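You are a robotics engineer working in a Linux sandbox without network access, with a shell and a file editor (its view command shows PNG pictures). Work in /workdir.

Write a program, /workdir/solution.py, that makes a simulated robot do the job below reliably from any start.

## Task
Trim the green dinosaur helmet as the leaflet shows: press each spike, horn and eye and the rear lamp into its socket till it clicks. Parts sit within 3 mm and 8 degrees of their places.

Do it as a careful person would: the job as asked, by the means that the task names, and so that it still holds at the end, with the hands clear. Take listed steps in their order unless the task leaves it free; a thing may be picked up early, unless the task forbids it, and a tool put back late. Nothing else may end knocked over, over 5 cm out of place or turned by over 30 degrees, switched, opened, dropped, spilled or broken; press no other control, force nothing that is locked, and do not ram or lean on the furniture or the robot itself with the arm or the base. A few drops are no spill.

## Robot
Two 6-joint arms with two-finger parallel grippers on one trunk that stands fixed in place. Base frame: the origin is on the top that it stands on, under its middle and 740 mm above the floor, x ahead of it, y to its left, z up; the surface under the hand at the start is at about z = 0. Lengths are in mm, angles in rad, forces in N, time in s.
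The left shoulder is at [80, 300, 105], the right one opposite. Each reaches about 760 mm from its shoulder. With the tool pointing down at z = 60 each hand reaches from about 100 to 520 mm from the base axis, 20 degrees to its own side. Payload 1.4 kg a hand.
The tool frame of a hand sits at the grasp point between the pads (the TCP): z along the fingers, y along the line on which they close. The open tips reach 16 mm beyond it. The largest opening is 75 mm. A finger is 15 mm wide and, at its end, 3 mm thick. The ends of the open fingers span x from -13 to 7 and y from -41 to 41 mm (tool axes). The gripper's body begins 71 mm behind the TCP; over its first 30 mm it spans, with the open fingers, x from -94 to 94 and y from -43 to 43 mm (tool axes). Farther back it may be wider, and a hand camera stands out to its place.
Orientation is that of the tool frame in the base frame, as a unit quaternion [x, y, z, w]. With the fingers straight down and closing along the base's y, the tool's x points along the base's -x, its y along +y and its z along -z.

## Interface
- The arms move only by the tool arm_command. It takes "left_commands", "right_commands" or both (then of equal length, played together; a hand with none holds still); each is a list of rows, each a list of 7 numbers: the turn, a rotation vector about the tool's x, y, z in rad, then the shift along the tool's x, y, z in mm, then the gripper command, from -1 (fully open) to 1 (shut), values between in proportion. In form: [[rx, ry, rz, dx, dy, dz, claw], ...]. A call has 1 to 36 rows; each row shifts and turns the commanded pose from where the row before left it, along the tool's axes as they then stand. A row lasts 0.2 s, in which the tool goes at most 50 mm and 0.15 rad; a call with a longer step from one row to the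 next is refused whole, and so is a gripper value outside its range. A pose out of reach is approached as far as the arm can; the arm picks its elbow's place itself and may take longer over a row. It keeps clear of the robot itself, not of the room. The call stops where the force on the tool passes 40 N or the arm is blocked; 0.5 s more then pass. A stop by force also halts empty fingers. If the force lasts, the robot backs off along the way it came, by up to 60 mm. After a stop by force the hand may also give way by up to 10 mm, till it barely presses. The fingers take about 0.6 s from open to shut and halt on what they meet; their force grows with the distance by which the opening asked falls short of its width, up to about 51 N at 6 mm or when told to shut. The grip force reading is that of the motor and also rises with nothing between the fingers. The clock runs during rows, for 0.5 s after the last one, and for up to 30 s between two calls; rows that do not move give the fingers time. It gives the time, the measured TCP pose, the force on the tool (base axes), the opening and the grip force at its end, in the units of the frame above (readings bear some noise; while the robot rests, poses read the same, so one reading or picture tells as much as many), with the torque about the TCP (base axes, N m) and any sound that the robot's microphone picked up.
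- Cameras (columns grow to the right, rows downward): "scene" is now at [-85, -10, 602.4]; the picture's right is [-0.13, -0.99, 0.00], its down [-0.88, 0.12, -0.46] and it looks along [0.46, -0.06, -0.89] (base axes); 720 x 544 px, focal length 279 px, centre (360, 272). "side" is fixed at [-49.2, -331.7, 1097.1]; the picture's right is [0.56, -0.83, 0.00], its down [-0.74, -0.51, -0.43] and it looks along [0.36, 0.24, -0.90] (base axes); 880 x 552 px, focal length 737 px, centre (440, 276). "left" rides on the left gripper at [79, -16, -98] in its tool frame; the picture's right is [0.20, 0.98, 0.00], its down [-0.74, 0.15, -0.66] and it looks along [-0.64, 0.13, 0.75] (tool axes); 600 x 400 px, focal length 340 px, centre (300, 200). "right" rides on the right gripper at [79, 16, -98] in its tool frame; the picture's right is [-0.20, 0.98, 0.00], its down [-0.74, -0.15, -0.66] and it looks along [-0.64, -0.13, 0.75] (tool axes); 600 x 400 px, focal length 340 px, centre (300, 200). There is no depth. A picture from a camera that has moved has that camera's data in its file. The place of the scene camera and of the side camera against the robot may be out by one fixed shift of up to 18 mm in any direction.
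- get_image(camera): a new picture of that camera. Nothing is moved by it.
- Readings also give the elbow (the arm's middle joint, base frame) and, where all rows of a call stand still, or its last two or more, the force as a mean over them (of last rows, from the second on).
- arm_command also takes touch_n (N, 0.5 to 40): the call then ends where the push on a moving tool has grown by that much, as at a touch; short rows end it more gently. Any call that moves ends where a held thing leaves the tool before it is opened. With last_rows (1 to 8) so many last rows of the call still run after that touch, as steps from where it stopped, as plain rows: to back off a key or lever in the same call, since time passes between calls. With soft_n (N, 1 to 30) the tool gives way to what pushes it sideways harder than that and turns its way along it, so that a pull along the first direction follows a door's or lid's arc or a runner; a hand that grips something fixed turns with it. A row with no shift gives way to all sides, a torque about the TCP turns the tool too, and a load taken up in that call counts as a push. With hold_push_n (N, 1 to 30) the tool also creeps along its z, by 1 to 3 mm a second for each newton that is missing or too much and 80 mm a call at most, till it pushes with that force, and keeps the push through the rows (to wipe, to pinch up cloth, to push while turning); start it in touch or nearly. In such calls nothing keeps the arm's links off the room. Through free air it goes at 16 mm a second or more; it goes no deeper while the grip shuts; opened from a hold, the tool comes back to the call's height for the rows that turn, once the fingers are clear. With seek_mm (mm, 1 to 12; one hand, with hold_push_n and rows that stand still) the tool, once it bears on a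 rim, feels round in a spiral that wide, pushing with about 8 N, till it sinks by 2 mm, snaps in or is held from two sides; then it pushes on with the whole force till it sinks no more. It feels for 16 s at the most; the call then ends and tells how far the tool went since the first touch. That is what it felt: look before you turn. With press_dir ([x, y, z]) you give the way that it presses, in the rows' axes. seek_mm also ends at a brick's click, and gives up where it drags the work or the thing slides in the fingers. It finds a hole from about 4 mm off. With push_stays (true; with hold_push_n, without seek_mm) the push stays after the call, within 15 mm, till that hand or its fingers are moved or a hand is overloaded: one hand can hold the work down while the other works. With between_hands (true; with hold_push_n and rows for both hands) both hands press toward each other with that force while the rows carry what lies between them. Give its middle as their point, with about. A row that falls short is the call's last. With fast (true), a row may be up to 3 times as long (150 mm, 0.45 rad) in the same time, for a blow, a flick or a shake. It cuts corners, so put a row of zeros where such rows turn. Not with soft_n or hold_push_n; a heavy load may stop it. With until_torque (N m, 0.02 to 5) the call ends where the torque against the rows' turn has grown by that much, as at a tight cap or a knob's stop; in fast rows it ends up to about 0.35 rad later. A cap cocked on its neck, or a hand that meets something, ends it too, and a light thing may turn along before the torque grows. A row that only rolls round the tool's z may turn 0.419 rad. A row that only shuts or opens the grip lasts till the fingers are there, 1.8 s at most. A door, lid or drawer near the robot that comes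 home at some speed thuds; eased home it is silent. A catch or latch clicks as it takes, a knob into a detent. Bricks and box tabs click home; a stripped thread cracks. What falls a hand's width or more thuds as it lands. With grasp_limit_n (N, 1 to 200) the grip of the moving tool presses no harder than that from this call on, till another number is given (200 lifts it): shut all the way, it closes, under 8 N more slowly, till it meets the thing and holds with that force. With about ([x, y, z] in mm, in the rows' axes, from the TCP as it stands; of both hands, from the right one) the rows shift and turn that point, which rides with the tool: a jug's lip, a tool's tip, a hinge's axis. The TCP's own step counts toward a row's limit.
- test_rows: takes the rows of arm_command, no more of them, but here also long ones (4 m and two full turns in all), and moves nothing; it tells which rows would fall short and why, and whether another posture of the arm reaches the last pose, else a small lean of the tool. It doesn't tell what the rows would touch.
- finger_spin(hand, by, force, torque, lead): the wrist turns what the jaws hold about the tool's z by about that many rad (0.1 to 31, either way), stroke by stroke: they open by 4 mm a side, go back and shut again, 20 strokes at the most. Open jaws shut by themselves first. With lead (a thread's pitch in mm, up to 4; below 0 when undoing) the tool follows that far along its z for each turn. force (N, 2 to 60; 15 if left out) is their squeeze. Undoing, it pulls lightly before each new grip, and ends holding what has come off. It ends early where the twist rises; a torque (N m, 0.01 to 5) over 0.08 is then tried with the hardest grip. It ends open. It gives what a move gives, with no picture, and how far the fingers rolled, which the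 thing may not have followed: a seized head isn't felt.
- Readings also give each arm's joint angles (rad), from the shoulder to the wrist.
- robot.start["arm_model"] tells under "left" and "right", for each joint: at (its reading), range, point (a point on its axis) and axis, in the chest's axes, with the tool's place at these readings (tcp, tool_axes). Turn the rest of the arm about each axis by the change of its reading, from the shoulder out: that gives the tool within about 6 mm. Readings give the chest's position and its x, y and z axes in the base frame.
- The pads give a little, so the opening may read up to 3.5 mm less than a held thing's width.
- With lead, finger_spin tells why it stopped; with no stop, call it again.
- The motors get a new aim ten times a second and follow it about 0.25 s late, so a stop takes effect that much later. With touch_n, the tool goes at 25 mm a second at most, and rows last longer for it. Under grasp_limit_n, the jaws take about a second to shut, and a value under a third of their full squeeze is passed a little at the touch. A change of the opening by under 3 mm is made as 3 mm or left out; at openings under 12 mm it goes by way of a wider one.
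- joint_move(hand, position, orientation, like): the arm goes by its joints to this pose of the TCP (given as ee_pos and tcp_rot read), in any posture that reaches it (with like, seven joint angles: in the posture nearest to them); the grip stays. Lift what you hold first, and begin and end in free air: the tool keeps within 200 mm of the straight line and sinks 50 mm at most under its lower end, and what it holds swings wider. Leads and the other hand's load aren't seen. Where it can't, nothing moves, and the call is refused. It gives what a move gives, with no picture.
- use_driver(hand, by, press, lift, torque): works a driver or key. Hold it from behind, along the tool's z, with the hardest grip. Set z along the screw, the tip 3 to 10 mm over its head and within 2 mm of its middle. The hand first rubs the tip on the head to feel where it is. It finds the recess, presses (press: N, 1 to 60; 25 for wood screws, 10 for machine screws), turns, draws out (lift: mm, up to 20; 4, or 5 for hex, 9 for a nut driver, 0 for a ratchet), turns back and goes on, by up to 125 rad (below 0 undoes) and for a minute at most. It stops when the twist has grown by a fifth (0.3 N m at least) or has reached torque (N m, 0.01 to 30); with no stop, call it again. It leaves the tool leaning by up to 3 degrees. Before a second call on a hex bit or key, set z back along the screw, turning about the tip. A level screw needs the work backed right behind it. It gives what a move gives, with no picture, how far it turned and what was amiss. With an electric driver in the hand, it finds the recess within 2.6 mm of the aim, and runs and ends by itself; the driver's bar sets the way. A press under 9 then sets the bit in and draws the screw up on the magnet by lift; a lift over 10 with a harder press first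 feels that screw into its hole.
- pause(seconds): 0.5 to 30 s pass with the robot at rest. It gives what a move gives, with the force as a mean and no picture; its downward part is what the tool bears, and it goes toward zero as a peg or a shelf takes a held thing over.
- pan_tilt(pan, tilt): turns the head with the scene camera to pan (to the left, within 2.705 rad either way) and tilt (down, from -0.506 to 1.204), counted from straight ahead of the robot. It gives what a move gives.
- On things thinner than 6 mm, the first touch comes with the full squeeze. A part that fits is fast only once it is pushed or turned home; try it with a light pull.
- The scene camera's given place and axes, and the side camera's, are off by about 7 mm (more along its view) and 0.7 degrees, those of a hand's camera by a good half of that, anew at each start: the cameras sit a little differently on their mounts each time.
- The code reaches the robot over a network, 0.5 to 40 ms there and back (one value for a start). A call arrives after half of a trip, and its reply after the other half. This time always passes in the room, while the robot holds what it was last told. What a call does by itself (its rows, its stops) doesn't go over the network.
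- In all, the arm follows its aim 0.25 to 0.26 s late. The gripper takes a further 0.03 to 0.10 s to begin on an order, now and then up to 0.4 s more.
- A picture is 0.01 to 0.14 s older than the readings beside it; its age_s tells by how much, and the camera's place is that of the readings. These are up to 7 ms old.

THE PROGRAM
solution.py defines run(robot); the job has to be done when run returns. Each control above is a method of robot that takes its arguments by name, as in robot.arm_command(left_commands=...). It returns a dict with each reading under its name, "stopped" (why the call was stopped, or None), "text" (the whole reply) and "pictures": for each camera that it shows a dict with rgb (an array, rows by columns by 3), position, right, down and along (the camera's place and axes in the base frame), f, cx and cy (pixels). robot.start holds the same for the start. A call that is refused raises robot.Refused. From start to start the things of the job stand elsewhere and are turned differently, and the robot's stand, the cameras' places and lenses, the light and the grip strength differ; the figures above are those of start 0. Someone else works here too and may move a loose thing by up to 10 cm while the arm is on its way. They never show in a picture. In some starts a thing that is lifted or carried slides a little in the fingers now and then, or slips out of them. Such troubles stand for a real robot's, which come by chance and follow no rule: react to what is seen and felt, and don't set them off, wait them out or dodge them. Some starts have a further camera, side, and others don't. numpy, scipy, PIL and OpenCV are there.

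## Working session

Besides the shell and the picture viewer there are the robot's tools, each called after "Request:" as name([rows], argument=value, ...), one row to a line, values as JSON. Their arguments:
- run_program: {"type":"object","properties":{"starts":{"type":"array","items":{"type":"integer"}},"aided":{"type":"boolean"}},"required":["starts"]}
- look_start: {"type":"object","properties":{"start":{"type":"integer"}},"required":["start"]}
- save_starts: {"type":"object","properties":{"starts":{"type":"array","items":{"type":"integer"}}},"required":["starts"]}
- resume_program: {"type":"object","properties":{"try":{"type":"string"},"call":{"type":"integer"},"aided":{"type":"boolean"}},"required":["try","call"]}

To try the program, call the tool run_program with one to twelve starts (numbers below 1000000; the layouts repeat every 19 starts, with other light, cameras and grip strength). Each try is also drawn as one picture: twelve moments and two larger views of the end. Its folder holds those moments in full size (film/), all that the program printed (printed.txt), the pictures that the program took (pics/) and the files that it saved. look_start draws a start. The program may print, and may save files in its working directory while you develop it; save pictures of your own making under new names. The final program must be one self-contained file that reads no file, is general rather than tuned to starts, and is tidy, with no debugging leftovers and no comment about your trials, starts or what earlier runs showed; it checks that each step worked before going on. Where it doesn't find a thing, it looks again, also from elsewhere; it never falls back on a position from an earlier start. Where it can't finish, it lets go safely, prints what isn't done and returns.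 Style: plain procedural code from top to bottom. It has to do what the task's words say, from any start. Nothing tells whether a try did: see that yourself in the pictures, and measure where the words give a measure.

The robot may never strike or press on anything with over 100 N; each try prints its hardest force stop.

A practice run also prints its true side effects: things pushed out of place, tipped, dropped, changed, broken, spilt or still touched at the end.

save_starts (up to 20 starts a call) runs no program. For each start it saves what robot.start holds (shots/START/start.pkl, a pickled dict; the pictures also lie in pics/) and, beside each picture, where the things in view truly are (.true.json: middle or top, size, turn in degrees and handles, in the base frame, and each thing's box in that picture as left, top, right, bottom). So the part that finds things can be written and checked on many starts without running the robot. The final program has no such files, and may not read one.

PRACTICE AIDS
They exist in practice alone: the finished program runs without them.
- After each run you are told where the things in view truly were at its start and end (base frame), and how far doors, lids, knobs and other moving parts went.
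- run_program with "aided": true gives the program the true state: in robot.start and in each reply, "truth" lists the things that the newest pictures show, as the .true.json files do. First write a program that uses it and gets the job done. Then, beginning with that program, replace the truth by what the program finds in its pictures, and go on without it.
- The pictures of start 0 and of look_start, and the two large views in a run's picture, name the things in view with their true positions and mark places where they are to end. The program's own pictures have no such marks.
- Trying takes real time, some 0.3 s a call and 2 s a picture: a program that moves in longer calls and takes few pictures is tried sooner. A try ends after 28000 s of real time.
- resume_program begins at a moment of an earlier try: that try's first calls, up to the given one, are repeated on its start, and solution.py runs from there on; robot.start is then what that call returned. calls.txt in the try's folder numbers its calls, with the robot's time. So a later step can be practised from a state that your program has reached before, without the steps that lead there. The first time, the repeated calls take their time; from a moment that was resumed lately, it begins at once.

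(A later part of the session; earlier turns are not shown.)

```bash
cd /workdir; cat src/s5_plan.py src/s6_views.py
```

```text
# ---------------------------------------------------------------- grips and regrips
# A grip is a tool pose in the part's frame. A station is a place where a part rests between two grips.

JOINT_STIFFNESS = np.array([80.0, 80.0, 80.0, 40.0, 10.0, 10.0]) * 1000
FINGER_GAP, HOVER, PUSH = 3.5, 24.0, 22.0


def grips_of(kind):
    """Grips all round the closing axis; a positive pitch swings the camera toward the peg."""
    pitches = np.radians(np.r_[np.arange(-60, 91, 5), np.arange(100, 300, 10)])
    poses, widths, costs, pitch_of, firm = [], [], [], [], []
    for (axis, width, face), pitch in itertools.product(kind.pinches, pitches):
        about_peg = pose(rot(EZ, np.pi / 2 * axis[0]))
        R = rot(EY, -pitch) @ DOWN
        points = np.insert(face, 1, 0, axis=1)
        local = (points - points.mean(0)) @ R
        for depth in np.arange(2, 24, 2.5):
            options = []
            for aside in np.arange(-8, 7, 2):
                x, _, z = (local + (aside, 0, depth)).T
                inside = (z < 15) & (x < FINGER_FRONT - 0.5) & (x > np.maximum(finger_section(z)[0], -13) + 0.5)
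                share = inside.sum() / min(len(face), 48)
                if share > 0.5:
                    options.append((2.5 * max(1 - share, 0) + abs(face[inside, 0].mean()) / 5 + abs(aside) / 50, aside))
            if options:
                cost, aside = min(options)
                poses.append(about_peg @ pose(R, points.mean(0) - R @ (aside, 0, depth)))
                widths.append(width)
                costs.append(cost)
                pitch_of.append(pitch)
                firm.append(len(face) > 30 or kind.round)
    return Record(T=np.array(poses), width=np.array(widths), cost=np.array(costs), pitch=np.array(pitch_of),
                  firm=np.array(firm))


def symmetries(kind):
    count = 24 if kind.round else 2
    return pose(rot(EZ, np.arange(count) * 2 * np.pi / count))


def resting(kind, R, place):
    """Pose of a part that rests in that attitude on a level surface, its middle over the place."""
    middle = R @ (0, 0, (kind.height - PEG) / 2)
    lowest = (corners(kind.shape) @ np.swapaxes(R, -1, -2))[..., 2].min(-1)
    return pose(R, place - np.stack([middle[..., 0], middle[..., 1], lowest], -1))


def push_angles(arm, q, point, force):
    """How far the joints have to be asked beyond q to press at that point with that force."""
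    moment = np.cross(point - forward(arm, q)[0][..., :3, 3], force)
    wrench = np.concatenate([moment, np.broadcast_to(force, moment.shape)], -1)
    return (wrench[..., None, :] @ jacobian(arm, q))[..., 0, :] / JOINT_STIFFNESS


def station_costs(arm, grips, chosen, stations, obstacles, pressing=False):
    """Cost of each chosen grip at each station and in each of its equivalent poses; infinite where it can't be."""
    poses, up = np.array([s.poses for s in stations]), np.array([s.up for s in stations])
    costs = np.full((len(stations), len(grips.T), poses.shape[1]), np.inf)
    tools = poses[:, None] @ grips.T[chosen][None, :, None]
    heights = tools[..., 2, :] @ np.array([(84, 0, -105, 1), (-82, 0, -60, 1), (1.5, 0, 15, 1)]).T
    index = np.argwhere((heights > (21, 15, 1)).all(-1) & (tools[..., 2, 2] < 0.2))
    tools = tools[tuple(index.T)]
    index[:, 1] = np.flatnonzero(chosen)[index[:, 1]]
    q = np.stack([inverse(arm, tools), inverse(arm, shifted(tools, HOVER * up[index[:, 0]]))], 1)
    margin = joint_margin(arm, q).min(1)
    for width in np.unique(grips.width):
        keep = np.flatnonzero((margin > 0.03) & (grips.width[index[:, 1]] == width))
        balls = hand_balls(arm.side, width + 2 * FINGER_GAP)
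        gap = clearance(*arm_balls(arm, q[keep, 0], balls), obstacles, far=6.0)
        keep, gap = keep[gap > 0], gap[gap > 0]
        gap = np.minimum(gap, clearance(*arm_balls(arm, q[keep, 1], balls), obstacles, far=6.0))
        keep, gap = keep[gap > 0], gap[gap > 0]
        slack = margin[keep]
        if pressing and len(keep):
            seat = poses[index[keep, 0], 0, :3, 3]
            pressed = q[keep, 0] + push_angles(arm, q[keep, 0], seat, -PUSH * up[index[keep, 0]])
            slack = np.minimum(slack, joint_margin(arm, pressed) + 0.03)
        cost = 0.8 * (1 - gap / 6) ** 2 + 1.5 * np.maximum(1 - slack / 0.2, 0) ** 2 + 0.3 * abs(q[keep, 0, 4] - np.pi / 2) ** 2
        cost += np.maximum(1.0 - q[keep, 0, 2], 0)
        costs[tuple(index[keep].T)] = np.where(slack > 0.02, cost, np.inf)
    return costs


def station(kind, T, role, up=EZ, toll=0.0):
    return Record(poses=T @ symmetries(kind), up=up, role=role, toll=toll)


def hole_stations(cell, part):
    """The free large holes of the trays, with the part turned in several ways."""
    others = [p.T[:3, 3] for p in cell.parts if p is not part] + [(1e4, 0, 0)]
    yaws = [0.0] if part.kind.round else np.arange(12) * np.pi / 12
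    holes = [apply(tray.T, hole) for tray in cell.trays for hole in tray.holes]
    return [station(part.kind, pose(rot(EZ, yaw), hole), 'hole', toll=2.0)
            for hole in holes if norm(others - hole).min() > 35 for yaw in yaws]


def table_stations(cell, part, obstacles):
    """Open spots on the table, with the part lying in several directions."""
    spots = grid(np.arange(140, 520, 20), np.arange(-640, 420, 20), (0,))
    room = clearance(spots[:, None] + 150 * EZ * np.array([[0.8]]), 0.0, [], far=150)
    room = np.min([clearance(spots[:, None] + (0, 0, z), 0.0, obstacles, far=120, table=False) for z in (8, 150)], 0)
    chosen = []
    for favourite in [(190, 0), (190, -140), (200, 130), (330, 300), (500, 100), (230, -560), (480, -100)]:
        best = np.argmax(np.minimum(room, 90) - 0.25 * norm(spots[:, :2] - favourite))
        if room[best] > 50 and best not in chosen:
            chosen.append(best)
    return [station(part.kind, resting(part.kind, rot(EZ, yaw) @ R, spots[k]), 'table',
                    toll=4.0 if part.kind.round else 2.5)
            for k in chosen for R in part.kind.lying for yaw in np.arange(12) * np.pi / 6]


def plan_transfer(cell, part, socket):
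    """The first leg of the cheapest way to bring the part into the socket, through as many regrips as needed."""
    kind, grips = part.kind, part.kind.grips
    obstacles = surroundings(cell, without=part)
    everything = np.ones(len(grips.T), bool)
    ends = [station(kind, part.T, 'start'), station(kind, socket, 'socket', up=socket[:3, 2])]
    first = np.array([station_costs(arm, grips, everything, ends[:1], obstacles)[0] for arm in cell.arms])
    last = np.array([station_costs(arm, grips, grips.firm, ends[1:], obstacles, True)[0] for arm in cell.arms])
    last += (0.6 * (grips.pitch - 0.45) ** 2 + grips.cost)[:, None]
    ahead, between, costs = last.min(-1), [], np.zeros((2, 0) + first.shape[1:])
    legs = [(ahead, None)]
    for more in (None, hole_stations, table_stations):
        if more is not None:
            new = more(cell, part) if more is hole_stations else more(cell, part, obstacles)
            if not new:
                continue
            useful = everything if more is table_stations else abs(grips.pitch) < 1.1
            costs = np.concatenate([costs, [station_costs(arm, grips, useful, new, obstacles) for arm in cell.arms]], 1)
            between += new
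        best, onward = costs.min(-1), last.min(-1)
        target = np.full(onward.shape, -1)
        for _ in range(3 if between else 0):
            remaining = (best + (onward + grips.cost)[:, None]).min((0, 2)) + [s.toll for s in between]
            through = best + remaining[:, None]
            better = through.min(1) < onward
            onward, target = np.where(better, through.min(1), onward), np.where(better, through.argmin(1), target)
        total = first.min(-1) + grips.cost + onward
        if total.min() < (3.0, 7.0, np.inf)[(more is not None) + (more is table_stations)]:
            a, g = np.unravel_index(total.argmin(), total.shape)
            goal = ends[1] if target[a, g] < 0 else between[target[a, g]]
            goal_costs = last[a, g] if target[a, g] < 0 else costs[a, target[a, g], g]
            return Record(arm=cell.arms[a], grip=grips.T[g], width=grips.width[g], cost=total.min(), pitch=grips.pitch[g],
                          start=ends[0].poses[first[a, g].argmin()], goal=goal.poses[goal_costs.argmin()],
                          role=goal.role, up=goal.up)
    return None


# ---------------------------------------------------------------- pictures

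def camera_mount(side, errors):
    right, down, along = [(0.2035 * side, 0.979, 0), (-0.738, 0.1535 * side, -0.657), (-0.6435, 0.134 * side, 0.754)]
    return nudged(frame((78.6, -16.3 * side, -98.0), along, right), errors[..., 6:12])


def camera_pose(side, q, errors):
    chain = Record(side=side, base=calibrated_base(side, errors))
    return forward(chain, q + joint_errors(side, q, errors))[0] @ camera_mount(side, errors)


def hidden(eye, points, obstacles, margin=0.0, short=3.0, beyond=False):
    """Which points an obstacle hides from the eye (or, with beyond, also backs)."""
    blocked = np.zeros(len(points), bool)
    eye = np.broadcast_to(eye, points.shape)
    for thing in obstacles:
        local = inv(thing.T)
        start, end = apply(local, eye), apply(local, points)
        for piece in solids(thing.shape):
            middle = (piece.points.min(0) + piece.points.max(0)) / 2
            near = norm(np.cross(middle - start, unit(end - start))) < norm(piece.points - middle).max() + margin
            if near.any():
                slope = (end - start)[near] @ piece.normals.T + 1e-9
                cross = (piece.reach + margin - start[near] @ piece.normals.T) / slope
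                enter, leave = np.where(slope < 0, cross, 0).max(1), np.where(slope > 0, cross, 9).min(1)
                blocked[near] |= enter < np.minimum(leave, 9 if beyond else 1 - short / norm(end - start)[near])
    return blocked


def viewpoint(cell, arm, target, direction, distance, room=25.0, subject=None, roll=None):
    """Tool pose from which the hand's camera has a free sight of the target from about that direction; its cost."""
    obstacles = obstacles_for(cell, arm)
    directions = unit(unit(direction) + cell.random.normal(0, 1, (160, 3)) * np.linspace(0, 0.6, 160)[:, None])
    eyes = target + distance * cell.random.uniform(0.9, 1.15, (160, 1)) * directions
    rim = np.r_[[(0, 0, 0)], 14 * np.eye(3), -14 * np.eye(3)[:2]]
    blocked = hidden(np.repeat(eyes, len(rim), 0), np.tile(target + rim, (len(eyes), 1)),
                     [thing for thing in obstacles if thing is not subject]).reshape(len(eyes), -1).mean(1)
    rolls = pose(rot(EZ, np.arange(20) * np.pi / 10) @ rot(EX, -0.17 - 25 / distance))
    tools = frame(eyes, -directions, (1, 0.3, 0.01))[:, None] @ rolls @ inv(camera_mount(arm.side, arm.errors))
    q = inverse(arm, tools)
    costs = (2.5 * norm(directions - unit(direction)) + 4 * blocked)[:, None]
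    costs = costs + (norm((q - true_joints(arm)) * JOINT_LEVERS) / 1200 if roll is None else 0.4 * abs(q[..., 5] - roll))
    costs = np.where((joint_margin(arm, q) > 0.08) & (eyes[:, None, 2] > 60), costs, np.inf).ravel()
    order = np.argsort(costs)[:np.isfinite(costs).sum()]
    for first in range(0, len(order), 150):
        batch = order[first:first + 150]
        free = batch[arm_clearance(arm, q.reshape(-1, 6)[batch], tool_balls(arm), obstacles, room + 1) > room]
        if len(free):
            return tools.reshape(-1, 4, 4)[free[0]], costs[free[0]]
    return None, np.inf


def new_view(picture, C, cov, blockers, parts=()):
    """A picture with its camera's pose, how unsure that is, and what may hide things: (body, margin) and parts."""
    return Record(rgb=picture['rgb'].astype(np.float32), f=picture['f'], C=C, cov=cov, blockers=blockers, parts=parts,
                  centre=np.array([picture['cx'], picture['cy']]) - 0.5, layers={})


def covered(view, points, but=None):
    """Which points something other than that thing hides."""
    blocked = ~in_picture(view, project(view, points))
    for other, margin in view.blockers + [(part, 0.5) for part in view.parts if part.T is not None]:
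        if other is not but:
            blocked[~blocked] = hidden(view.C[:3, 3], points[~blocked], [other], margin, 0.5 if margin > 0 else 4.0)
    return blocked


def project(view, points):
    local = apply(inv(view.C), points)
    return local[..., :2] / np.maximum(local[..., 2:], 1.0) * view.f + view.centre


def in_picture(view, pixels, border=3):
    return ((pixels > border) & (pixels < np.array(view.rgb.shape[1::-1]) - 1 - border)).all(-1)


def on_level(view, pixels, z):
    """Where the rays through the pixels come down to that height."""
    rays = np.insert((np.asarray(pixels) - view.centre) / view.f, 2, 1.0, axis=-1) @ view.C[:3, :3].T
    return view.C[:3, 3] + rays * (z - view.C[2, 3]) / np.minimum(rays[..., 2:], -1e-3)


def sample(image, pixels):
    flat = pixels.reshape(-1, pixels.shape[-2], 2).astype(np.float32)
    values = cv2.remap(image, flat, None, cv2.INTER_LINEAR, borderMode=cv2.BORDER_REPLICATE)
    return values.reshape(pixels.shape[:-1] + image.shape[2:])
```

```bash
cd /workdir; cat src/s7_match.py src/s8_calibrate.py
```

```text
# ---------------------------------------------------------------- matching outlines to a picture
# Each paint has a mix of red, green and blue in which it is brighter than what surrounds it, and the step in
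# that mix that makes a fair edge. Cream is so near to the table's colour that a step either way counts.

PAINTS = {'purple': ((0.3, -1.2, 0.8), 12), 'orange': ((1.0, -0.4, -0.9), 14), 'yellow': ((0.4, 0.6, -1.5), 14),
          'red': ((1.0, -1.2, -0.1), 12), 'white': ((-0.3, 0.0, 1.0), 7), 'black': ((-0.5, -0.4, -0.1), 12),
          'cream': ((0.4, 0.4, 0.2), 4), 'green': ((-0.9, 1.0, -0.1), 7), 'socket': ((0.5, -1.0, 0.5), 8),
          'vent': ((0.5, -1.0, 0.5), 8), 'blue': ((-1.0, 0.0, 0.8), 7), 'hole': ((0.0, -0.4, -0.6), 7),
          'paper': ((0.2, 0.2, 0.6), 10)}


def edge_steps(view, paints, pixels, normals, reach):
    """How much the paint's mix drops across each pixel, in units of a fair edge."""
    steps = np.zeros(pixels.shape[:-1], np.float32)
    for paint in set(paints):
        mix, fair = PAINTS[paint]
        if (paint, reach) not in view.layers:
            view.layers[paint, reach] = cv2.GaussianBlur(view.rgb @ np.float32(mix) / fair, (0, 0), 0.2 + 0.5 * reach)
        layer, which = view.layers[paint, reach], paints == paint
        at, across = pixels[..., which, :], reach * normals[which]
        step = sample(layer, at - across) - sample(layer, at + across)
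        steps[..., which] = abs(step) if paint == 'cream' else step
    return steps


def outline(view, thing, T, spacing):
    """Points of a thing's visible outline, their outward directions in the picture and their paints."""
    eye = apply(inv(T), view.C[:3, 3])
    points, planes, paints = [np.zeros((0, 3))], [np.zeros((0, 3))], []
    for piece in thing.shape:
        if piece.paint is None or piece.facing is not None and unit(eye - piece.points[0]) @ piece.facing < 0.35:
            continue
        edges = piece.edges
        if piece.facing is None:
            edges = edges[(piece.faces @ np.append(eye, 1)).prod(1) < 0]
        a, b = edges[:, 0] - eye, edges[:, 1] - eye
        along = np.r_[0, np.cumsum(norm(unit(a) - unit(b))) * view.f]
        count = int(along[-1] / spacing) + 4 if len(edges) else 0
        edge, share = np.divmod(np.interp((np.arange(count) + 0.5) / max(count, 1) * along[-1], along, range(len(along))), 1)
        a, b = a[edge.astype(int)], b[edge.astype(int)]
        found, plane = eye + a + share[:, None] * (b - a), np.cross(a, b)
        plane *= np.sign(plane @ (eye - piece.points.mean(0)))[:, None]
        keep = np.ones(count, bool)
        for other in solids(thing.shape) if piece.facing is None else []:
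            if other is not piece:
                keep &= ~hidden(eye, found, [body([other], np.eye(4))], 0.3, 0.5, beyond=other.paint == piece.paint)
        points.append(found[keep])
        planes.append(plane[keep])
        paints += [piece.paint] * keep.sum()
    points, paints = apply(T, np.vstack(points)), np.array(paints)
    normals = unit((np.vstack(planes) @ T[:3, :3].T @ view.C[:3, :3])[:, :2])
    keep = ~covered(view, points, getattr(thing, 'stands_for', thing))
    return points[keep], normals[keep], paints[keep]


def pixel_slopes(view, T, points):
    """How the points' pixels move with a step of the thing's pose."""
    local = apply(inv(view.C), points)
    lens = np.concatenate([np.broadcast_to(np.eye(2), (len(points), 2, 2)), -local[:, :2, None] / local[:, 2:, None]], 2)
    moves = np.concatenate([-skew(points - T[:3, 3]), np.broadcast_to(np.eye(3), (len(points), 3, 3))], 2)
    return view.f / local[:, 2:, None] * lens @ view.C[:3, :3].T @ moves


def support(steps):
    return steps / (1 + abs(steps))


def coarse_fit(view, thing, T, cov, random, samples):
    """Search the poses that the covariance allows, from coarse to fine; gives the best and its score."""
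    points, normals, paints = outline(view, thing, T, 5.0)
    if len(points) < 8:
        return T, -1.0
    few = random.permutation(len(points))[:160]
    points, normals, paints = points[few], normals[few], paints[few]
    pixels, slopes = project(view, points), pixel_slopes(view, T, points) @ np.linalg.cholesky(cov)
    middle, shape = np.zeros(6), np.eye(6)
    for _ in range(6):
        blur = np.sqrt(((np.einsum('ni,nij->nj', normals, slopes) @ shape) ** 2).sum(1).mean())
        tries = middle + np.r_[[np.zeros(6)], random.normal(0, 1.2, (samples, 6))] @ shape.T
        moved = pixels + (tries @ slopes.reshape(-1, 6).T).reshape(len(tries), -1, 2)
        steps = edge_steps(view, paints, moved, normals, 2 if blur < 6 else 4 if blur < 14 else 8)
        scores = (support(steps / 2) * in_picture(view, moved, 0)).mean(1) - 0.004 * (tries ** 2).sum(1)
        best = tries[np.argsort(-scores)[:max(samples // 25, 10)]]
        middle, shape = best[:3].mean(0), np.linalg.cholesky(np.cov(best.T) + 0.15 * shape @ shape.T)
        if blur < 2.0:
            break
    return nudged(T, np.linalg.cholesky(cov) @ best[0]), scores.max()


def fine_fit(view, thing, T, expected, cov):
    """Pull the outline onto the nearest edges; gives the pose, what the edges tell of it and how well they fit."""
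    told, score = np.zeros((6, 6)), 0.0
    for turn, reach in enumerate((4.0, 3.0, 2.5, 2.0, 1.5, 1.5)):
        if turn % 2 == 0:
            points, normals, paints = outline(view, thing, T, 3.0)
            local = apply(inv(T), points)
        if len(points) < 12:
            return Record(T=expected, told=np.zeros((6, 6)), score=0.0, count=0)
        points = apply(T, local)
        offsets = np.arange(-reach - 1, reach + 1.1, 0.5)
        pixels = project(view, points) + offsets[:, None, None] * normals
        beside = normals[:, ::-1] * (1.2, -1.2)
        steps = edge_steps(view, paints, pixels + np.array([-1, 0, 1])[:, None, None, None] * beside, normals, 1).mean(0)
        before, here, after = steps[:-2], steps[1:-1], steps[2:]
        liking = support(here) * ((here >= before) & (here > after)) * np.exp(-0.5 * (offsets[1:-1, None] / reach) ** 2)
        at = liking.argmax(0), np.arange(len(points))
        bend = np.minimum(before[at] - 2 * here[at] + after[at], -1e-6)
        misses = offsets[1:-1][at[0]] + 0.25 * np.clip((before[at] - after[at]) / bend, -2, 2)
        strength = np.where(liking[at] > 0, support(here[at]), 0)
        weights = strength ** 2 / (1 + (misses / (0.4 * reach)) ** 2) * min(1.0, 150 / len(points)) / 0.5 ** 2
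        slopes = np.einsum('ni,nij->nj', normals, pixel_slopes(view, T, points))
        told, prior = slopes.T @ (slopes * weights[:, None]), np.linalg.inv(cov)
        T = nudged(T, np.linalg.solve(told + prior, slopes.T @ (weights * misses) + prior @ step_between(T, expected)))
        score = (strength * np.exp(-0.5 * misses ** 2)).mean()
    return Record(T=T, told=told, score=score, count=len(points))


def joint_spread(view, T, cov):
    arm = lever(T[:3, 3] - view.C[:3, 3])
    return cov + arm @ view.cov @ arm.T


def fit(view, thing, random, samples=300):
    """Where the picture shows a thing, taking the camera's pose as right."""
    cov = joint_spread(view, thing.T, thing.cov)
    rough = coarse_fit(view, thing, thing.T, cov, random, samples)[0]
    return fine_fit(view, thing, rough, thing.T, cov)


def adopt(view, thing, found, camera=True):
    """Share what a fit found between the thing's pose and the camera's, by how unsure each was."""
    arm, cov = lever(thing.T[:3, 3] - view.C[:3, 3]), joint_spread(view, thing.T, thing.cov)
    gain = np.linalg.solve(np.eye(6) + found.told @ cov, found.told)
    thing.T = nudged(thing.T, thing.cov @ np.linalg.solve(cov, step_between(thing.T, found.T)))
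    thing.cov = thing.cov - thing.cov @ gain @ thing.cov
    if camera:
        view.C = thing.T @ inv(found.T) @ view.C
        view.cov = view.cov - view.cov @ arm.T @ gain @ arm @ view.cov


# ---------------------------------------------------------------- calibration
# Every sight of the helmet or a tray ties an arm's readings to where its camera truly was; every sight of the
# fingers ties the camera to the hand.

JOINT_PLAY = 0.002


def camera_slopes(arm, q):
    """Camera poses at these readings, and how they move with the arm's errors."""
    nudge = np.r_[[0 * ERRORS_SPREAD], np.diag(ERRORS_SPREAD * 1e-3)]
    poses = camera_pose(arm.side, q[..., None, :] + nudge[:, :1] * 0, arm.errors + nudge)
    slopes = step_between(poses[..., :1, :, :], poses[..., 1:, :, :]) / (ERRORS_SPREAD[:, None] * 1e-3)
    return poses[..., 0, :, :], np.swapaxes(slopes, -1, -2)


def play_spread(slopes):
    """What no calibration foretells about a camera's pose."""
    return JOINT_PLAY ** 2 * slopes[..., :6] @ np.swapaxes(slopes[..., :6], -1, -2) + spread(0.001, 0.4)


def calibrate(cell, rounds=2):
    """Fit both arms' errors and the poses of the helmet and the trays to all sights so far."""
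    things, count = [cell.helmet] + cell.trays, len(ERRORS_SPREAD)
    arm_slots = [slice(count * a, count * (a + 1)) for a in range(2)]
    slots = {id(thing): slice(2 * count + 6 * t, 2 * count + 6 * t + 6) for t, thing in enumerate(things)}
    for _ in range(rounds):
        told = block_diag(*[np.diag(ERRORS_SPREAD ** -2)] * 2, *[np.linalg.inv(thing.first_cov) for thing in things])
        pull = told @ np.concatenate([ERRORS_USUAL - arm.errors for arm in cell.arms]
                                     + [step_between(thing.T, thing.first_T) for thing in things])
        for arm, arm_slot in zip(cell.arms, arm_slots):
            poses, slopes = camera_slopes(arm, np.array([sight.q for sight in arm.sights]).reshape(-1, 6))
            for sight, C, slope in zip(arm.sights, poses, slopes):
                moves = np.zeros((6, len(told)))
                if sight.thing is None:
                    C, T, play = camera_mount(arm.side, arm.errors), np.eye(4), spread(0.001, 0.2)
                    slope = np.eye(count)[6:12]
                else:
                    T, play = sight.thing.T, play_spread(slope)
                    moves[:, slots[id(sight.thing)]] = -np.eye(6)
                reach, miss = lever(T[:3, 3] - C[:3, 3]), step_between(C @ sight.seen, T)
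                moves[:, arm_slot] = reach @ slope
                weight = np.linalg.solve(np.eye(6) + sight.told @ reach @ play @ reach.T, sight.told)
                sight.misfit, new = miss @ weight @ miss, sight.misfit is None
                weight = weight if new else weight / (1 + sight.misfit / 20)
                told += moves.T @ weight @ moves
                pull += moves.T @ weight @ miss
        step, cov = np.linalg.solve(told, pull), np.linalg.inv(told)
        anchor = slots[id(cell.helmet)]
        cov = cov - cov[:, anchor] @ np.linalg.solve(cov[anchor, anchor] + spread(0.002, 1.0), cov[anchor])
        for arm, slot in zip(cell.arms, arm_slots):
            arm.errors, arm.errors_cov = arm.errors + step[slot], cov[slot, slot]
            arm.base = calibrated_base(arm.side, arm.errors)
        for thing in things:
            slot = slots[id(thing)]
            thing.T, thing.cov = nudged(thing.T, step[slot]), cov[slot, slot]
```

```bash
cd /workdir; cat src/s90_fixtures.py src/s91_parts.py; cat dev/lib.py dev/build.sh dev/spy.py dev/e11.py
```

```text
# ---------------------------------------------------------------- colours
# A tint is log(red / green) and log(blue / green), counted from the table's, with the distance that still matches.

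TINTS = {'purple': (0.31, 0.78, 0.3), 'orange': (0.46, -0.62, 0.25), 'yellow': (0.05, -0.88, 0.27),
         'red': (0.95, 0.17, 0.5), 'green': (-0.6, -0.4, 0.3), 'blue': (-0.19, 0.3, 0.1),
         'pale': (-0.05, 0.13, 0.13)}


def tinted(view, tint):
    """The pixels of that tint; pale ones must also be brighter than the table round them."""
    if 'tints' not in view.layers:
        red, green, blue = np.moveaxis(np.log(cv2.GaussianBlur(view.rgb, (0, 0), 0.7) + 8), 2, 0)
        tints = np.dstack([red - green, blue - green])
        table = (norm(tints - (0.09, -0.22)) < 0.11) & (green > 4.0)
        tints -= np.median(tints[table], 0) if table.sum() > 500 else (0.08, -0.2)
        weight = ((norm(tints) < 0.04) & table).astype(np.float32) + 1e-4
        level = cv2.blur(weight * green, (91, 91)) / cv2.blur(weight, (91, 91))
        view.layers['tints'], view.layers['shine'] = tints, green - level
    match = norm(view.layers['tints'] - TINTS[tint][:2]) < TINTS[tint][2]
    return match & (view.layers['shine'] > 0.09) if tint == 'pale' else match


# ---------------------------------------------------------------- the things that stay where they are

TABLE_SPOTS = grid(np.arange(-20, 720, 15), np.arange(-780, 500, 15), (0,))


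def search_table(view, tint, patch, half, taken=()):
    """Pose on the table at which a flat patch of a thing best covers the pixels of its tint."""
    votes = np.where(tinted(view, tint), 1, -1).astype(np.float32)
    for thing, _ in view.blockers:
        for piece in thing.shape:
            outline_pixels = project(view, apply(thing.T, piece.points))
            if in_picture(view, outline_pixels).mean() > 0.3:
                cv2.fillConvexPoly(votes, cv2.convexHull(outline_pixels.astype(np.int32)), 0)
    square = grid(*[np.linspace(-1, 1, 6)] * 2)
    ring = square[abs(square).max(1) == 1]
    points = apply(patch, np.insert(np.r_[square * 0.85 * half, ring * (np.array(half) + 20)], 2, 0, axis=1))
    spots = TABLE_SPOTS[[all(norm(spot - thing.T[:3, 3]) > 200 for thing in taken) for spot in TABLE_SPOTS]]
    poses = pose(rot(EZ, np.radians(np.arange(-24, 25, 6)))[:, None], spots).reshape(-1, 4, 4)
    scores = []
    for some in np.array_split(poses, 9):
        pixels = project(view, apply(some, points))
        seen = sample(votes, pixels) * in_picture(view, pixels)
        scores.append(seen[:, :len(square)].mean(1) - np.maximum(seen[:, len(square):], 0).mean(1))
    scores = np.concatenate(scores)
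    return poses[scores.argmax()], scores.max()


def scene_view(cell, pan, tilt):
    note(cell, cell.robot.pan_tilt(pan=pan, tilt=tilt))
    picture = cell.robot.get_image(camera='scene')['pictures']['scene']
    blockers = [(arm_body(arm, true_joints(arm), 0.0), 5.0) for arm in cell.arms]
    return new_view(picture, frame(picture['position'], picture['along'], picture['right']), spread(0.012, 11.0),
                    blockers, cell.parts)


def find_fixture(cell, view, shape, tint, patch, half, taken=()):
    T, cover = search_table(view, tint, patch, half, taken)
    if cover < 0.25:
        raise Setback(f'nothing {tint} of the right size is in sight')
    tries = [fit(view, body(shape, T, spread((0.002, 0.002, 0.07), (12, 12, 0.5))), cell.random, 800) for _ in range(4)]
    T = max(tries, key=lambda found: found.score).T
    T = frame(on_level(view, project(view, T[:3, 3]), 0.0), EZ, T[:3, 0])
    cov = spread((0.004, 0.004, 0.035), (14, 14, 0.7))
    return body(shape, T, cov, first_T=T, first_cov=cov)


def find_fixtures(cell):
    """Find the helmet, the two trays and the leaflet with the head's camera."""
    for pan, tilt in ((-0.25, 1.0), (-0.55, 0.9), (0.1, 0.9), (-0.25, 0.7)):
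        view = scene_view(cell, pan, tilt)
        try:
            helmet = find_fixture(cell, view, HELMET, 'green', pose(p=(8, 0, 75)), (95, 80))
            leaflet = find_fixture(cell, view, LEAFLET, 'pale', LEAFLET_FACE, LEAFLET_HALF)
            trays = []
            for _ in range(2):
                trays.append(find_fixture(cell, view, TRAY, 'blue', pose(p=(0, 0, TRAY_TOP)), TRAY_HALF, trays))
        except Setback:
            continue
        cell.helmet, cell.leaflet, cell.trays, cell.jig = helmet, leaflet, trays, body(JIG, helmet.T)
        cell.fixtures = [helmet, cell.jig, leaflet, body(ROBOT_STAND, np.eye(4))] + trays
        return view
    raise Setback('the helmet, its trays and the leaflet were not all found')


def raise_arms(cell):
    """Lift both hands straight up and draw them back, out of the way and out of the head's sight."""
    for arm in cell.arms:
        rise = joints_for(arm, shifted(tool_pose(arm), np.arange(10, 120, 10)[:, None] * EZ))
        rise = np.r_[[true_joints(arm)], rise[~np.isnan(rise).any(1)]]
        follow(cell, arm, np.r_[rise, joint_line(rise[-1], PARK)], 35.0)


# ---------------------------------------------------------------- looking with a hand

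def take_shot(cell, arm):
    other = other_arm(cell, arm)
    return Record(arm=arm, q=arm.q, opening=arm.opening, other=arm_body(other, true_joints(other), 0.0),
                  picture=cell.robot.get_image(camera=arm.name)['pictures'][arm.name])


def view_of(cell, shot):
    """A hand's picture, placed by all that is known of its arm by now."""
    arm = shot.arm
    q, slopes = shot.q + joint_errors(arm.side, shot.q, arm.errors), camera_slopes(arm, shot.q)[1]
    hand = body(hand_shape(shot.opening), forward(arm, q)[0], spread(1e-5, 1e-3))
    upper_arm = body(arm_body(arm, q, 0.0).shape[-1:], np.eye(4))
    blockers = [(hand, 1.5), (upper_arm, 1.0), (shot.other, 5.0)] + [(thing, 0.0) for thing in cell.fixtures]
    view = new_view(shot.picture, hand.T @ camera_mount(arm.side, arm.errors),
                    slopes @ arm.errors_cov @ slopes.T + play_spread(slopes), blockers, cell.parts)
    view.hand = hand
    return view


def look(cell, arm):
    return view_of(cell, take_shot(cell, arm))


def learn_from(cell, shot):
    """Add what a picture shows of the fingers, the helmet and the trays to the arm's sights."""
    arm, view = shot.arm, view_of(cell, shot)
    own = new_view(shot.picture, camera_mount(arm.side, arm.errors), arm.errors_cov[6:12, 6:12] + spread(0.001, 0.4), [])
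    found = fit(own, body(view.hand.shape, np.eye(4), view.hand.cov), cell.random, 800)
    if found.score > 0.65:
        arm.sights.append(Record(q=shot.q, thing=None, seen=inv(own.C) @ found.T, told=found.told / 3, misfit=None))
    for thing in [cell.helmet] + cell.trays:
        found = fit(view, thing, cell.random, 1000)
        if found.score > 0.45 and found.count > 120:
            arm.sights.append(Record(q=shot.q, thing=thing, seen=inv(view.C) @ found.T, told=found.told, misfit=None))
            adopt(view, thing, found)
            view.hand.T = view.C @ inv(camera_mount(arm.side, arm.errors))
    calibrate(cell)
    cell.jig.T = frame(cell.helmet.T[:3, 3] * (1, 1, 0), EZ, cell.helmet.T[:3, 0])


def study_cell(cell):
    """Look at the helmet from many postures and over the table; gives the shots."""
    shots, layer = [], body([solid(box((-50, -800, 0), (750, 550, 58)))], np.eye(4))
    for arm in cell.arms:
        side, middle = arm.side, cell.helmet.T[:3, 3]
        tour = [(middle + 70 * EZ, (x, y * side, z), distance, roll) for x, y, z, distance, roll in [
            (-0.5, 0.5, 1, 360, 0), (-1, 0.1, 0.9, 330, 1.2), (-0.6, 1, 0.7, 330, -1.2), (-0.1, 1, 0.45, 420, 0),
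            (0.2, 1, 0.9, 330, 1.2), (0, 0.1, 1, 300, -1.2), (-0.6, -0.3, 1, 330, 0)]]
        tour += [(middle + (x, y * side, 60), (-0.1, 0, 1), 330, None)
                 for x, y in ((150, 170), (-120, 150), (-100, 400), (130, 400))]
        for stop, (target, direction, distance, roll) in enumerate(tour):
            cell.fixtures.append(layer)
            goal = viewpoint(cell, arm, target, direction, distance, 60 if stop < 2 else 35, cell.helmet, roll)[0]
            try:
                if goal is not None:
                    arm.claw = -1.0 if stop < 3 else 0.7
                    travel(cell, arm, goal)
            except Setback:
                goal = None
            cell.fixtures.pop()
            if goal is not None:
                shots.append(take_shot(cell, arm))
                learn_from(cell, shots[-1])
        park(cell, arm)
    calibrate(cell, 4)
    return shots


# ---------------------------------------------------------------- finding the parts

RESTING_SPREAD = spread((0.035, 0.035, 0.14), (3.5, 3.5, 0.8))


def floor_under(cell, place):
    """Height of what a thing at that place would rest on."""
    for thing in cell.trays + [cell.jig]:
        reach = thing.shape[0].points.max(0)
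        if (abs(apply(inv(thing.T), place)[:2]) < reach[:2]).all():
            return reach[2]
    return 0.0


def attitudes(cell, kind, view, pixel):
    """The poses in which a part of that kind may rest where the picture shows it."""
    poses = []
    for R in kind.rests:
        upright = abs(R[2, 2]) > 0.99
        yaws = [0.0] if upright and kind.round else np.arange(10 if upright else 20) * np.pi / 10
        height = resting(kind, R, np.zeros(3))[2] @ (0, 0, 0.4 * kind.height, 1)
        floor = floor_under(cell, on_level(view, pixel, height + 9))
        place = on_level(view, pixel, floor + height) - height * EZ
        poses += [resting(kind, rot(EZ, yaw) @ R, place) for yaw in yaws]
    place = on_level(view, pixel, TRAY_TOP + 0.4 * kind.height)
    for hole in [apply(tray.T, hole) for tray in cell.trays for hole in tray.holes]:
        if norm((hole - place)[:2]) < 20:
            poses += [pose(rot(EZ, yaw), hole) for yaw in np.arange(1 if kind.round else 10) * np.pi / 10]
    return poses


def weigh(cell, guess, views):
    """Fit a guess to several pictures in turn; its score tells how well it explains them."""
    scores, counts = [0.0], [1e-6]
    for view in views:
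        found = fit(view, guess, cell.random, 200)
        if found.count > 15:
            miss = step_between(guess.T, found.T)
            surprise = miss @ np.linalg.solve(joint_spread(view, guess.T, guess.cov), miss)
            adopt(view, guess, found, camera=False)
            scores.append(found.score - 0.004 * surprise)
            counts.append(found.count)
    guess.score = np.average(scores, weights=counts)
    return guess


def examine(cell, kinds, views, pixel, part=None):
    """The guesses, best first, for what shows at that pixel of the first view."""
    guesses = []
    for kind in kinds:
        for T in attitudes(cell, kind, views[0], pixel):
            guess = body(kind.shape, T, RESTING_SPREAD, kind=kind, stands_for=part)
            guess.T, guess.score = coarse_fit(views[0], guess, T, joint_spread(views[0], T, guess.cov), cell.random, 100)
            guess.T = T if guess.score < 0 else shifted(guess.T, (T - guess.T)[2, 3] * EZ)
            guess.T[:3, :3] = rot(EZ, rotvec(guess.T[:3, :3] @ T[:3, :3].T)[2]) @ T[:3, :3]
            guesses.append(guess)
    guesses = [weigh(cell, guess, views[:3]) for guess in sorted(guesses, key=lambda guess: -guess.score)[:10]]
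    return sorted(guesses, key=lambda guess: -guess.score)
import glob,sys,pickle,json,time
for _f in sorted(glob.glob('/workdir/src/s[0-9]*.py')):
    exec(compile(open(_f).read(),_f,'exec'))
np.set_printoptions(precision=2,suppress=True,linewidth=200)
def truth_of(s):
    out={}
    for f in glob.glob(f'/workdir/shots/{s}/pics/*.true.json'):
        d=json.load(open(f))
        for t in (d if isinstance(d,list) else d['things']): out[(t['name'],tuple(t['centre']))]=t
    return list(out.values())
KIND={'tall spike':TALL,'medium spike':MEDIUM,'small spike':SMALL,'dinosaur horn':HORN,'dinosaur eye':EYE,'rear lamp':LAMP}
#!/bin/bash
# usage: build.sh [extra files]
cd /workdir; cat src/s[0-9]*.py "$@" > solution.py; python -m py_compile solution.py && wc -l solution.py

import pickle, time, sys, traceback
np.set_printoptions(precision=2, suppress=True, linewidth=220)
CALLS = []
class Spy:
    def __init__(s, r): s.r = r; s.Refused = r.Refused; s.start = r.start; s.last = r.start; s.now = 0; s.truth = r.start.get('truth')
    def __getattr__(s, n):
        def f(**k):
            r = getattr(s.r, n)(**k)
            if 'time' in r: s.last = r; s.now = r['time']
            if r.get('truth'): s.truth = r['truth']
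            keep = {a: b for a, b in r.items() if a != 'pictures'}
            if n == 'get_image':
                keep['pictures'] = {c: {**p, 'rgb': cv2.imencode('.png', p['rgb'])[1]} for c, p in r['pictures'].items()}
            CALLS.append((n, k, keep)); return r
        return f
def dump(**more):
    pickle.dump(dict(calls=CALLS, **more), open('log.pkl', 'wb'))
def run(robot):
    t0 = time.time(); robot = Spy(robot)
    cell = Record(robot=robot, arms=[new_arm(n, robot.start) for n in SIDES], parts=[], fixtures=[], clicked=False, random=np.random.default_rng(0))
    marks = []; truth = {}
    def gather():
        for t in robot.truth: truth[t['name'], tuple(t['centre'][:2])] = t
    try:
        gather(); raise_arms(cell); find_fixtures(cell); gather()
        study_cell(cell)
        for n, k, r in CALLS:
            for t in r.get('truth') or []: truth[t['name'], tuple(t['centre'][:2])] = t
        print('helmet', cell.helmet.T[:3, 3], [len(a.sights) for a in cell.arms], round(robot.now))
        cell.fixtures.append(body([solid(box((-50, -800, 0), (750, 550, 50)))], np.eye(4))); layer = cell.fixtures[-1]
        todo = [t for t in truth.values() if t['size'][0] < 100]
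        for arm in cell.arms:
            for t in todo:
                c = np.array(t['centre'])
                if (c[1] > -60) != (arm.side > 0): continue
                a0 = cell.random.uniform(0, 6.28)
                for j, el in enumerate((1.3, .75, .75)):
                    a = a0 + j * 1.9
                    goal, cost = viewpoint(cell, arm, c, (np.cos(a) * np.cos(el), np.sin(a) * np.cos(el), np.sin(el)), 205, 14, layer)
                    if goal is None: continue
                    try: arm.claw = -0.6; travel(cell, arm, goal)
                    except Setback as e: print(e); continue
                    take_shot(cell, arm); marks.append((len(CALLS) - 1, t))
            park(cell, arm)
    finally:
        dump(marks=marks, truth=list(truth.values())); print('real', round(time.time() - t0), 'sim', round(robot.now), len(marks))
```

```bash
cd /workdir; cat dev/replay.py dev/r1.py dev/vis.py dev/ana.py dev/ed.py; cat dev/p4.py | head -70; cat dev/p3.py
```

```text
from vis import *
def load_run(run,s):
    D=pickle.load(open(f'/workdir/runs/{run}_start{s}/log.pkl','rb'));return D
def pic_of(r):
    (c,p),=r['pictures'].items();return c,{**p,'rgb':cv2.imdecode(p['rgb'],1)}
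if __name__=='__main__':
  for s in (5,11,18):
    D=load_run('010',s);r=[r for n,k,r in D['calls'] if 'time' in r][-1]
    print(s,r['left_joint angles'],r['right_joint angles'],r['right_ee_pos'])
def rebuild(run,s,upto=None):
    """Redo the finding and the calibration from a log; gives the cell and every shot by call number."""
    D=load_run(run,s);calls=D['calls'];first=[r for n,k,r in calls if 'time' in r][0]
    cell=blank_cell(first);shots={};state=first
    for i,(n,k,r) in enumerate(calls):
        if 'time' in r: state=r;note(cell,r)
        if n!='get_image': continue
        cam,p=pic_of(r);cell.robot=Fake(state,p)
        if cam=='scene':
            if not cell.fixtures: cell.scene=find_fixtures(cell)
            continue
        shots[i]=take_shot(cell,cell.arms[cam=='right'])
        if len(shots)<=22 and (upto is None or i<upto): learn_from(cell,shots[i])
    calibrate(cell,4);cell.robot=None
    return cell,shots,D
from replay import *
for s in (1,5,11,13,16,18):
    cell,shots,D=rebuild('010',s,upto=None)
    H=cell.helmet.T;print(s,'helmet',rotvec(H[:3,:3])*57.3,H[:3,3],[ (apply(inv(H),t.T[:3,3]).round(1),(rotvec(H[:3,:3].T@t.T[:3,:3])*57.3).round(1)) for t in cell.trays])
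    for a in cell.arms:
        print('  off',np.degrees(a.errors[:6]).round(1),'mount',a.errors[9:12].round(1),'base',np.degrees(a.errors[18:21]).round(1),a.errors[21:].round(1),' '.join(f"{'f' if x.thing is None else 'H' if x.thing is cell.helmet else 't'}{x.misfit:.0f}" for x in a.sights))
    pickle.dump((cell,shots,D['marks'],D['truth']),open(f'/tmp/c010_{s}.pkl','wb'))
from lib import *
from ana import sheet,label,crop
import kin
def draw(view,things,z=1,c=None,r=None,im=None,size=14):
    im=np.clip(view.rgb,0,255).astype(np.uint8) if im is None else im
    if c is not None: im=crop(im,c,r,z);o=np.array(c)-r
    else: im=cv2.resize(im,None,fx=z,fy=z,interpolation=cv2.INTER_CUBIC if z>=1 else cv2.INTER_AREA);o=np.array([-.5,-.5])+.5/z
    for th,T in things:
        P,N,pa=outline(view,th,T,2.0 if z>2 else 3.0 if z>=1 else 5)
        for u in project(view,P): cv2.circle(im,tuple(((u-o)*z*16).astype(int)),size,(255,0,255) if not {p.paint for p in th.shape}&{'purple','red'} else (0,255,0),-1,cv2.LINE_AA,4)
    return im
class Fake:
    def __init__(s,reply,pic): s.reply=reply;s.pic=pic
    def pan_tilt(s,**k): return s.reply
    def get_image(s,camera): return {'pictures':{camera:s.pic}}
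def blank_cell(reply,robot=None):
    return Record(robot=robot,arms=[new_arm(n,reply) for n in SIDES],parts=[],fixtures=[],clicked=False,random=np.random.default_rng(0))
def yaw(T): return np.degrees(np.arctan2(T[1,0],T[0,0]))
import sys;sys.path.insert(0,'/workdir/dev')
import pickle,cv2,numpy as np,glob,json
np.set_printoptions(precision=2,suppress=True,linewidth=180)
def load(run): return pickle.load(open(glob.glob(f'/workdir/runs/{run}*/log.pkl')[0],'rb'))
def sheet(ims,cols,path='/workdir/v/a.png'):
    h=max(i.shape[0] for i in ims);w=max(i.shape[1] for i in ims)
    rows=(len(ims)+cols-1)//cols
    S=np.zeros((rows*h,cols*w,3),np.uint8)
    for k,i in enumerate(ims):
        S[k//cols*h:k//cols*h+i.shape[0],k%cols*w:k%cols*w+i.shape[1]]=i
    cv2.imwrite(path,S[:,:,::-1])
def crop(im,c,r,z):
    M=np.array([[z,0,z*(r-c[0])],[0,z,z*(r-c[1])]],float)
    return cv2.warpAffine(im,M,(int(2*r*z),int(2*r*z)),flags=cv2.INTER_CUBIC)
def label(im,t):
    im=np.ascontiguousarray(im).copy();cv2.putText(im,str(t),(4,16),0,.55,(0,0,0),3);cv2.putText(im,str(t),(4,16),0,.55,(255,255,0),1);return im
def sub(f,a,b):
    f=f if f.startswith('/') else '/workdir/src/'+f
    s=open(f).read(); assert s.count(a)>=1,(f,a); open(f,'w').write(s.replace(a,b))
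def cut(f,a,b,new):
    f=f if f.startswith('/') else '/workdir/src/'+f
    s=open(f).read();i=s.index(a);j=s.index(b,i+1) if b else len(s);open(f,'w').write(s[:i]+new+s[j:])
from shapefit import *
from p3 import cases
F={(s,tuple(t['centre'])):T for n in 'ab' for s,t,T,k,sc in pickle.load(open(f'/tmp/p3_{n}.pkl','rb'))}
def tabp(a,b,L,c=.6): return stack((rounded(a,b,.01),0),(rounded(a,b,.01),1-L),(rounded(a-c,b-c,.01),-L))
def spike(x):
    bw,sw,sh,h,tr,th,ch,ta,tb,tl=x
    def o(i): return np.r_[[(bw-i,i),(i-bw,i),(sw-i,sh),(i-sw,sh)],circle(12)[:7]*(tr-i)+(0,h-tr)]
    return [stack((o(ch),-th),(o(0),ch-th),(o(0),th-ch),(o(ch),th))[:,[0,2,1]],tabp(ta,tb,tl)]
def horn(x): return [turned((x[0],0),(x[1],x[2]),(x[3],20),(x[4],28),(x[5],x[6]-2.5),(x[7],x[6])),turned((x[8],0),(x[8],1-x[9]),(x[8]-.7,-x[9]))]
def eye(x): return [turned((x[0],0),(x[1],4),(x[2],9),(x[3],13),(x[4],16.5),(x[5],x[6])),turned((x[7],0),(x[7],1-x[8]),(x[7]-.7,-x[8])),np.c_[circle(24)*x[9],np.full(24,x[10])]]
def slab(hx,hy,r,z0,z1,b0,b1): return stack((rounded(hx-b0,hy-b0,r-b0*.6),z0),(rounded(hx,hy,r),z0+b0),(rounded(hx,hy,r),z1-b1),(rounded(hx-b1,hy-b1,r-b1*.6),z1))
def lamp(x): return [slab(x[0],x[1],x[2],0,x[3],x[4],x[4]),slab(x[5],x[6],x[7],x[8],x[9],x[10],x[10]),tabp(x[11],x[12],x[13])]
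sp=lambda h:([13.3,14,.36*h,h,3.4,6,.6,5,2,11],[1,1,2,1,1,.5,.3,.5,.5,.5])
M={'tall spike':(spike,*sp(41)),'medium spike':(spike,*sp(33)),'small spike':(spike,*sp(26)),
 'dinosaur horn':(horn,[9,9.5,11,8.5,6.5,3.6,39,1.8,3,11],[1,1,3,1,1,1,1,1,.5,.5]),
 'dinosaur eye':(eye,[12.6,13.2,13.5,13,11,6.5,20,3,11,7,19.8],[1,1,1,1,1,2,1,.5,.5,1,1]),
 'rear lamp':(lamp,[11,21,3,8,1.2,9.5,19,3,8,17,1.5,5,2,11],[.5,.5,1,2,.5,1.5,1.5,1,2,1.5,.7,.5,.5,.5])}
ims=[];C=list(cases())
for name in sys.argv[1:]:
    name=[n for n in M if name in n][0];fn,x0,sg=M[name];k=KIND[name];items=[];poses={}
    def shp(x,_):
        P=fn(x)
        if k is LAMP: return [solid(P[0],'black'),solid(P[1],'red'),solid(P[2],'black')]
        return [solid(p,k.paint) for p in P[:2]]+([mark(pose(p=(0,0,x[10])),P[2][:,:2],'black')] if k is EYE else [])
    for s,cell,t,V in C:
        if t['name']!=name: continue
        T=F[s,tuple(t['centre'])]
        if k is LAMP and t['tilt']==0: T=pose(rot(EZ,np.radians(t['yaw']+90)),(*(T@(0,0,3.5,1))[:2],10.5))
        g=weigh(cell,body(shp(x0,0),T,spread((.02,.02,.05),(2.5,2.5,1))),V)
        for j,v in enumerate(V):
            f=fit(v,g,cell.random);poses[s,t['centre'][0],j]=(step_between(f.T,g.T),joint_spread(v,g.T,g.cov));items.append(Record(view=v,key=(s,t['centre'][0],j),arg=0,T=lambda st,T=f.T:nudged(T,st)))
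    x,sd,S=shapefit(items,lambda x,_:fn(x),shp,x0,sg,poses,(3,2.5,2,2,1.5,1.5))
    print(name,x,'\n   ',sd)
    for it in items[1::max(len(items)//8,1)][:8]:
        T=it.T(S[it.key]);ims.append(draw(it.view,[(body(shp(x,0),T),T)],z=2.2,c=project(it.view,apply(T,(0,0,(k.height-11)/2))),r=50,size=10))
sheet(ims,8,f'/workdir/v/{"a" if "lamp" in sys.argv else "b"}.png')
from vis import *
def middle(g): return apply(g.T,(0,0,(g.kind.height-PEG)/2))
def cases(starts=(1,5,11,13,16,18)):
  for s in starts:
    cell,shots,marks,truth=pickle.load(open(f'/tmp/c010_{s}.pkl','rb'))
    for t in cell.trays: t.holes=np.c_[TRAY_HOLES,np.full(6,18.)];t.shape=TRAY
    for t in truth:
        V=[view_of(cell,shots[i]) for i,u in marks if u['centre']==t['centre']]
        if len(V)==3: yield s,cell,t,V
if __name__=='__main__':
  out=[]
  for s,cell,t,V in cases([int(a) for a in sys.argv[2:]]):
    k=KIND[t['name']];t0=time.time();c=np.array(t['centre'])+(cell.helmet.T[:3,3]-[u for u in truth_of(s) if 'helmet' in u['name']][0]['centre'])*(1,1,0)
    G=examine(cell,[k] if k.paint not in('cream','white') else [HORN,EYE],V,project(V[0],c));g=G[0]
    other=[h.score for h in G if h.kind is not g.kind or h.T[:3,2]@g.T[:3,2]<.95]
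    tl=np.degrees(np.arccos(g.T[2,2]));print(s,f"{t['name'][-10:]:10s} {'' if g.kind is k else 'WRONG'} t{t['tilt']:3d}/{tl:3.0f} y{t['yaw']:5.0f}/{yaw(g.T):5.0f} {g.score:.2f} {max(other+[0]):.2f}",(middle(g)-c).round(),f'{time.time()-t0:.1f}s')
    out.append((s,t,g.T,g.kind.name,g.score))
  pickle.dump(out,open(f'/tmp/p3_{sys.argv[1]}.pkl','wb'))
```

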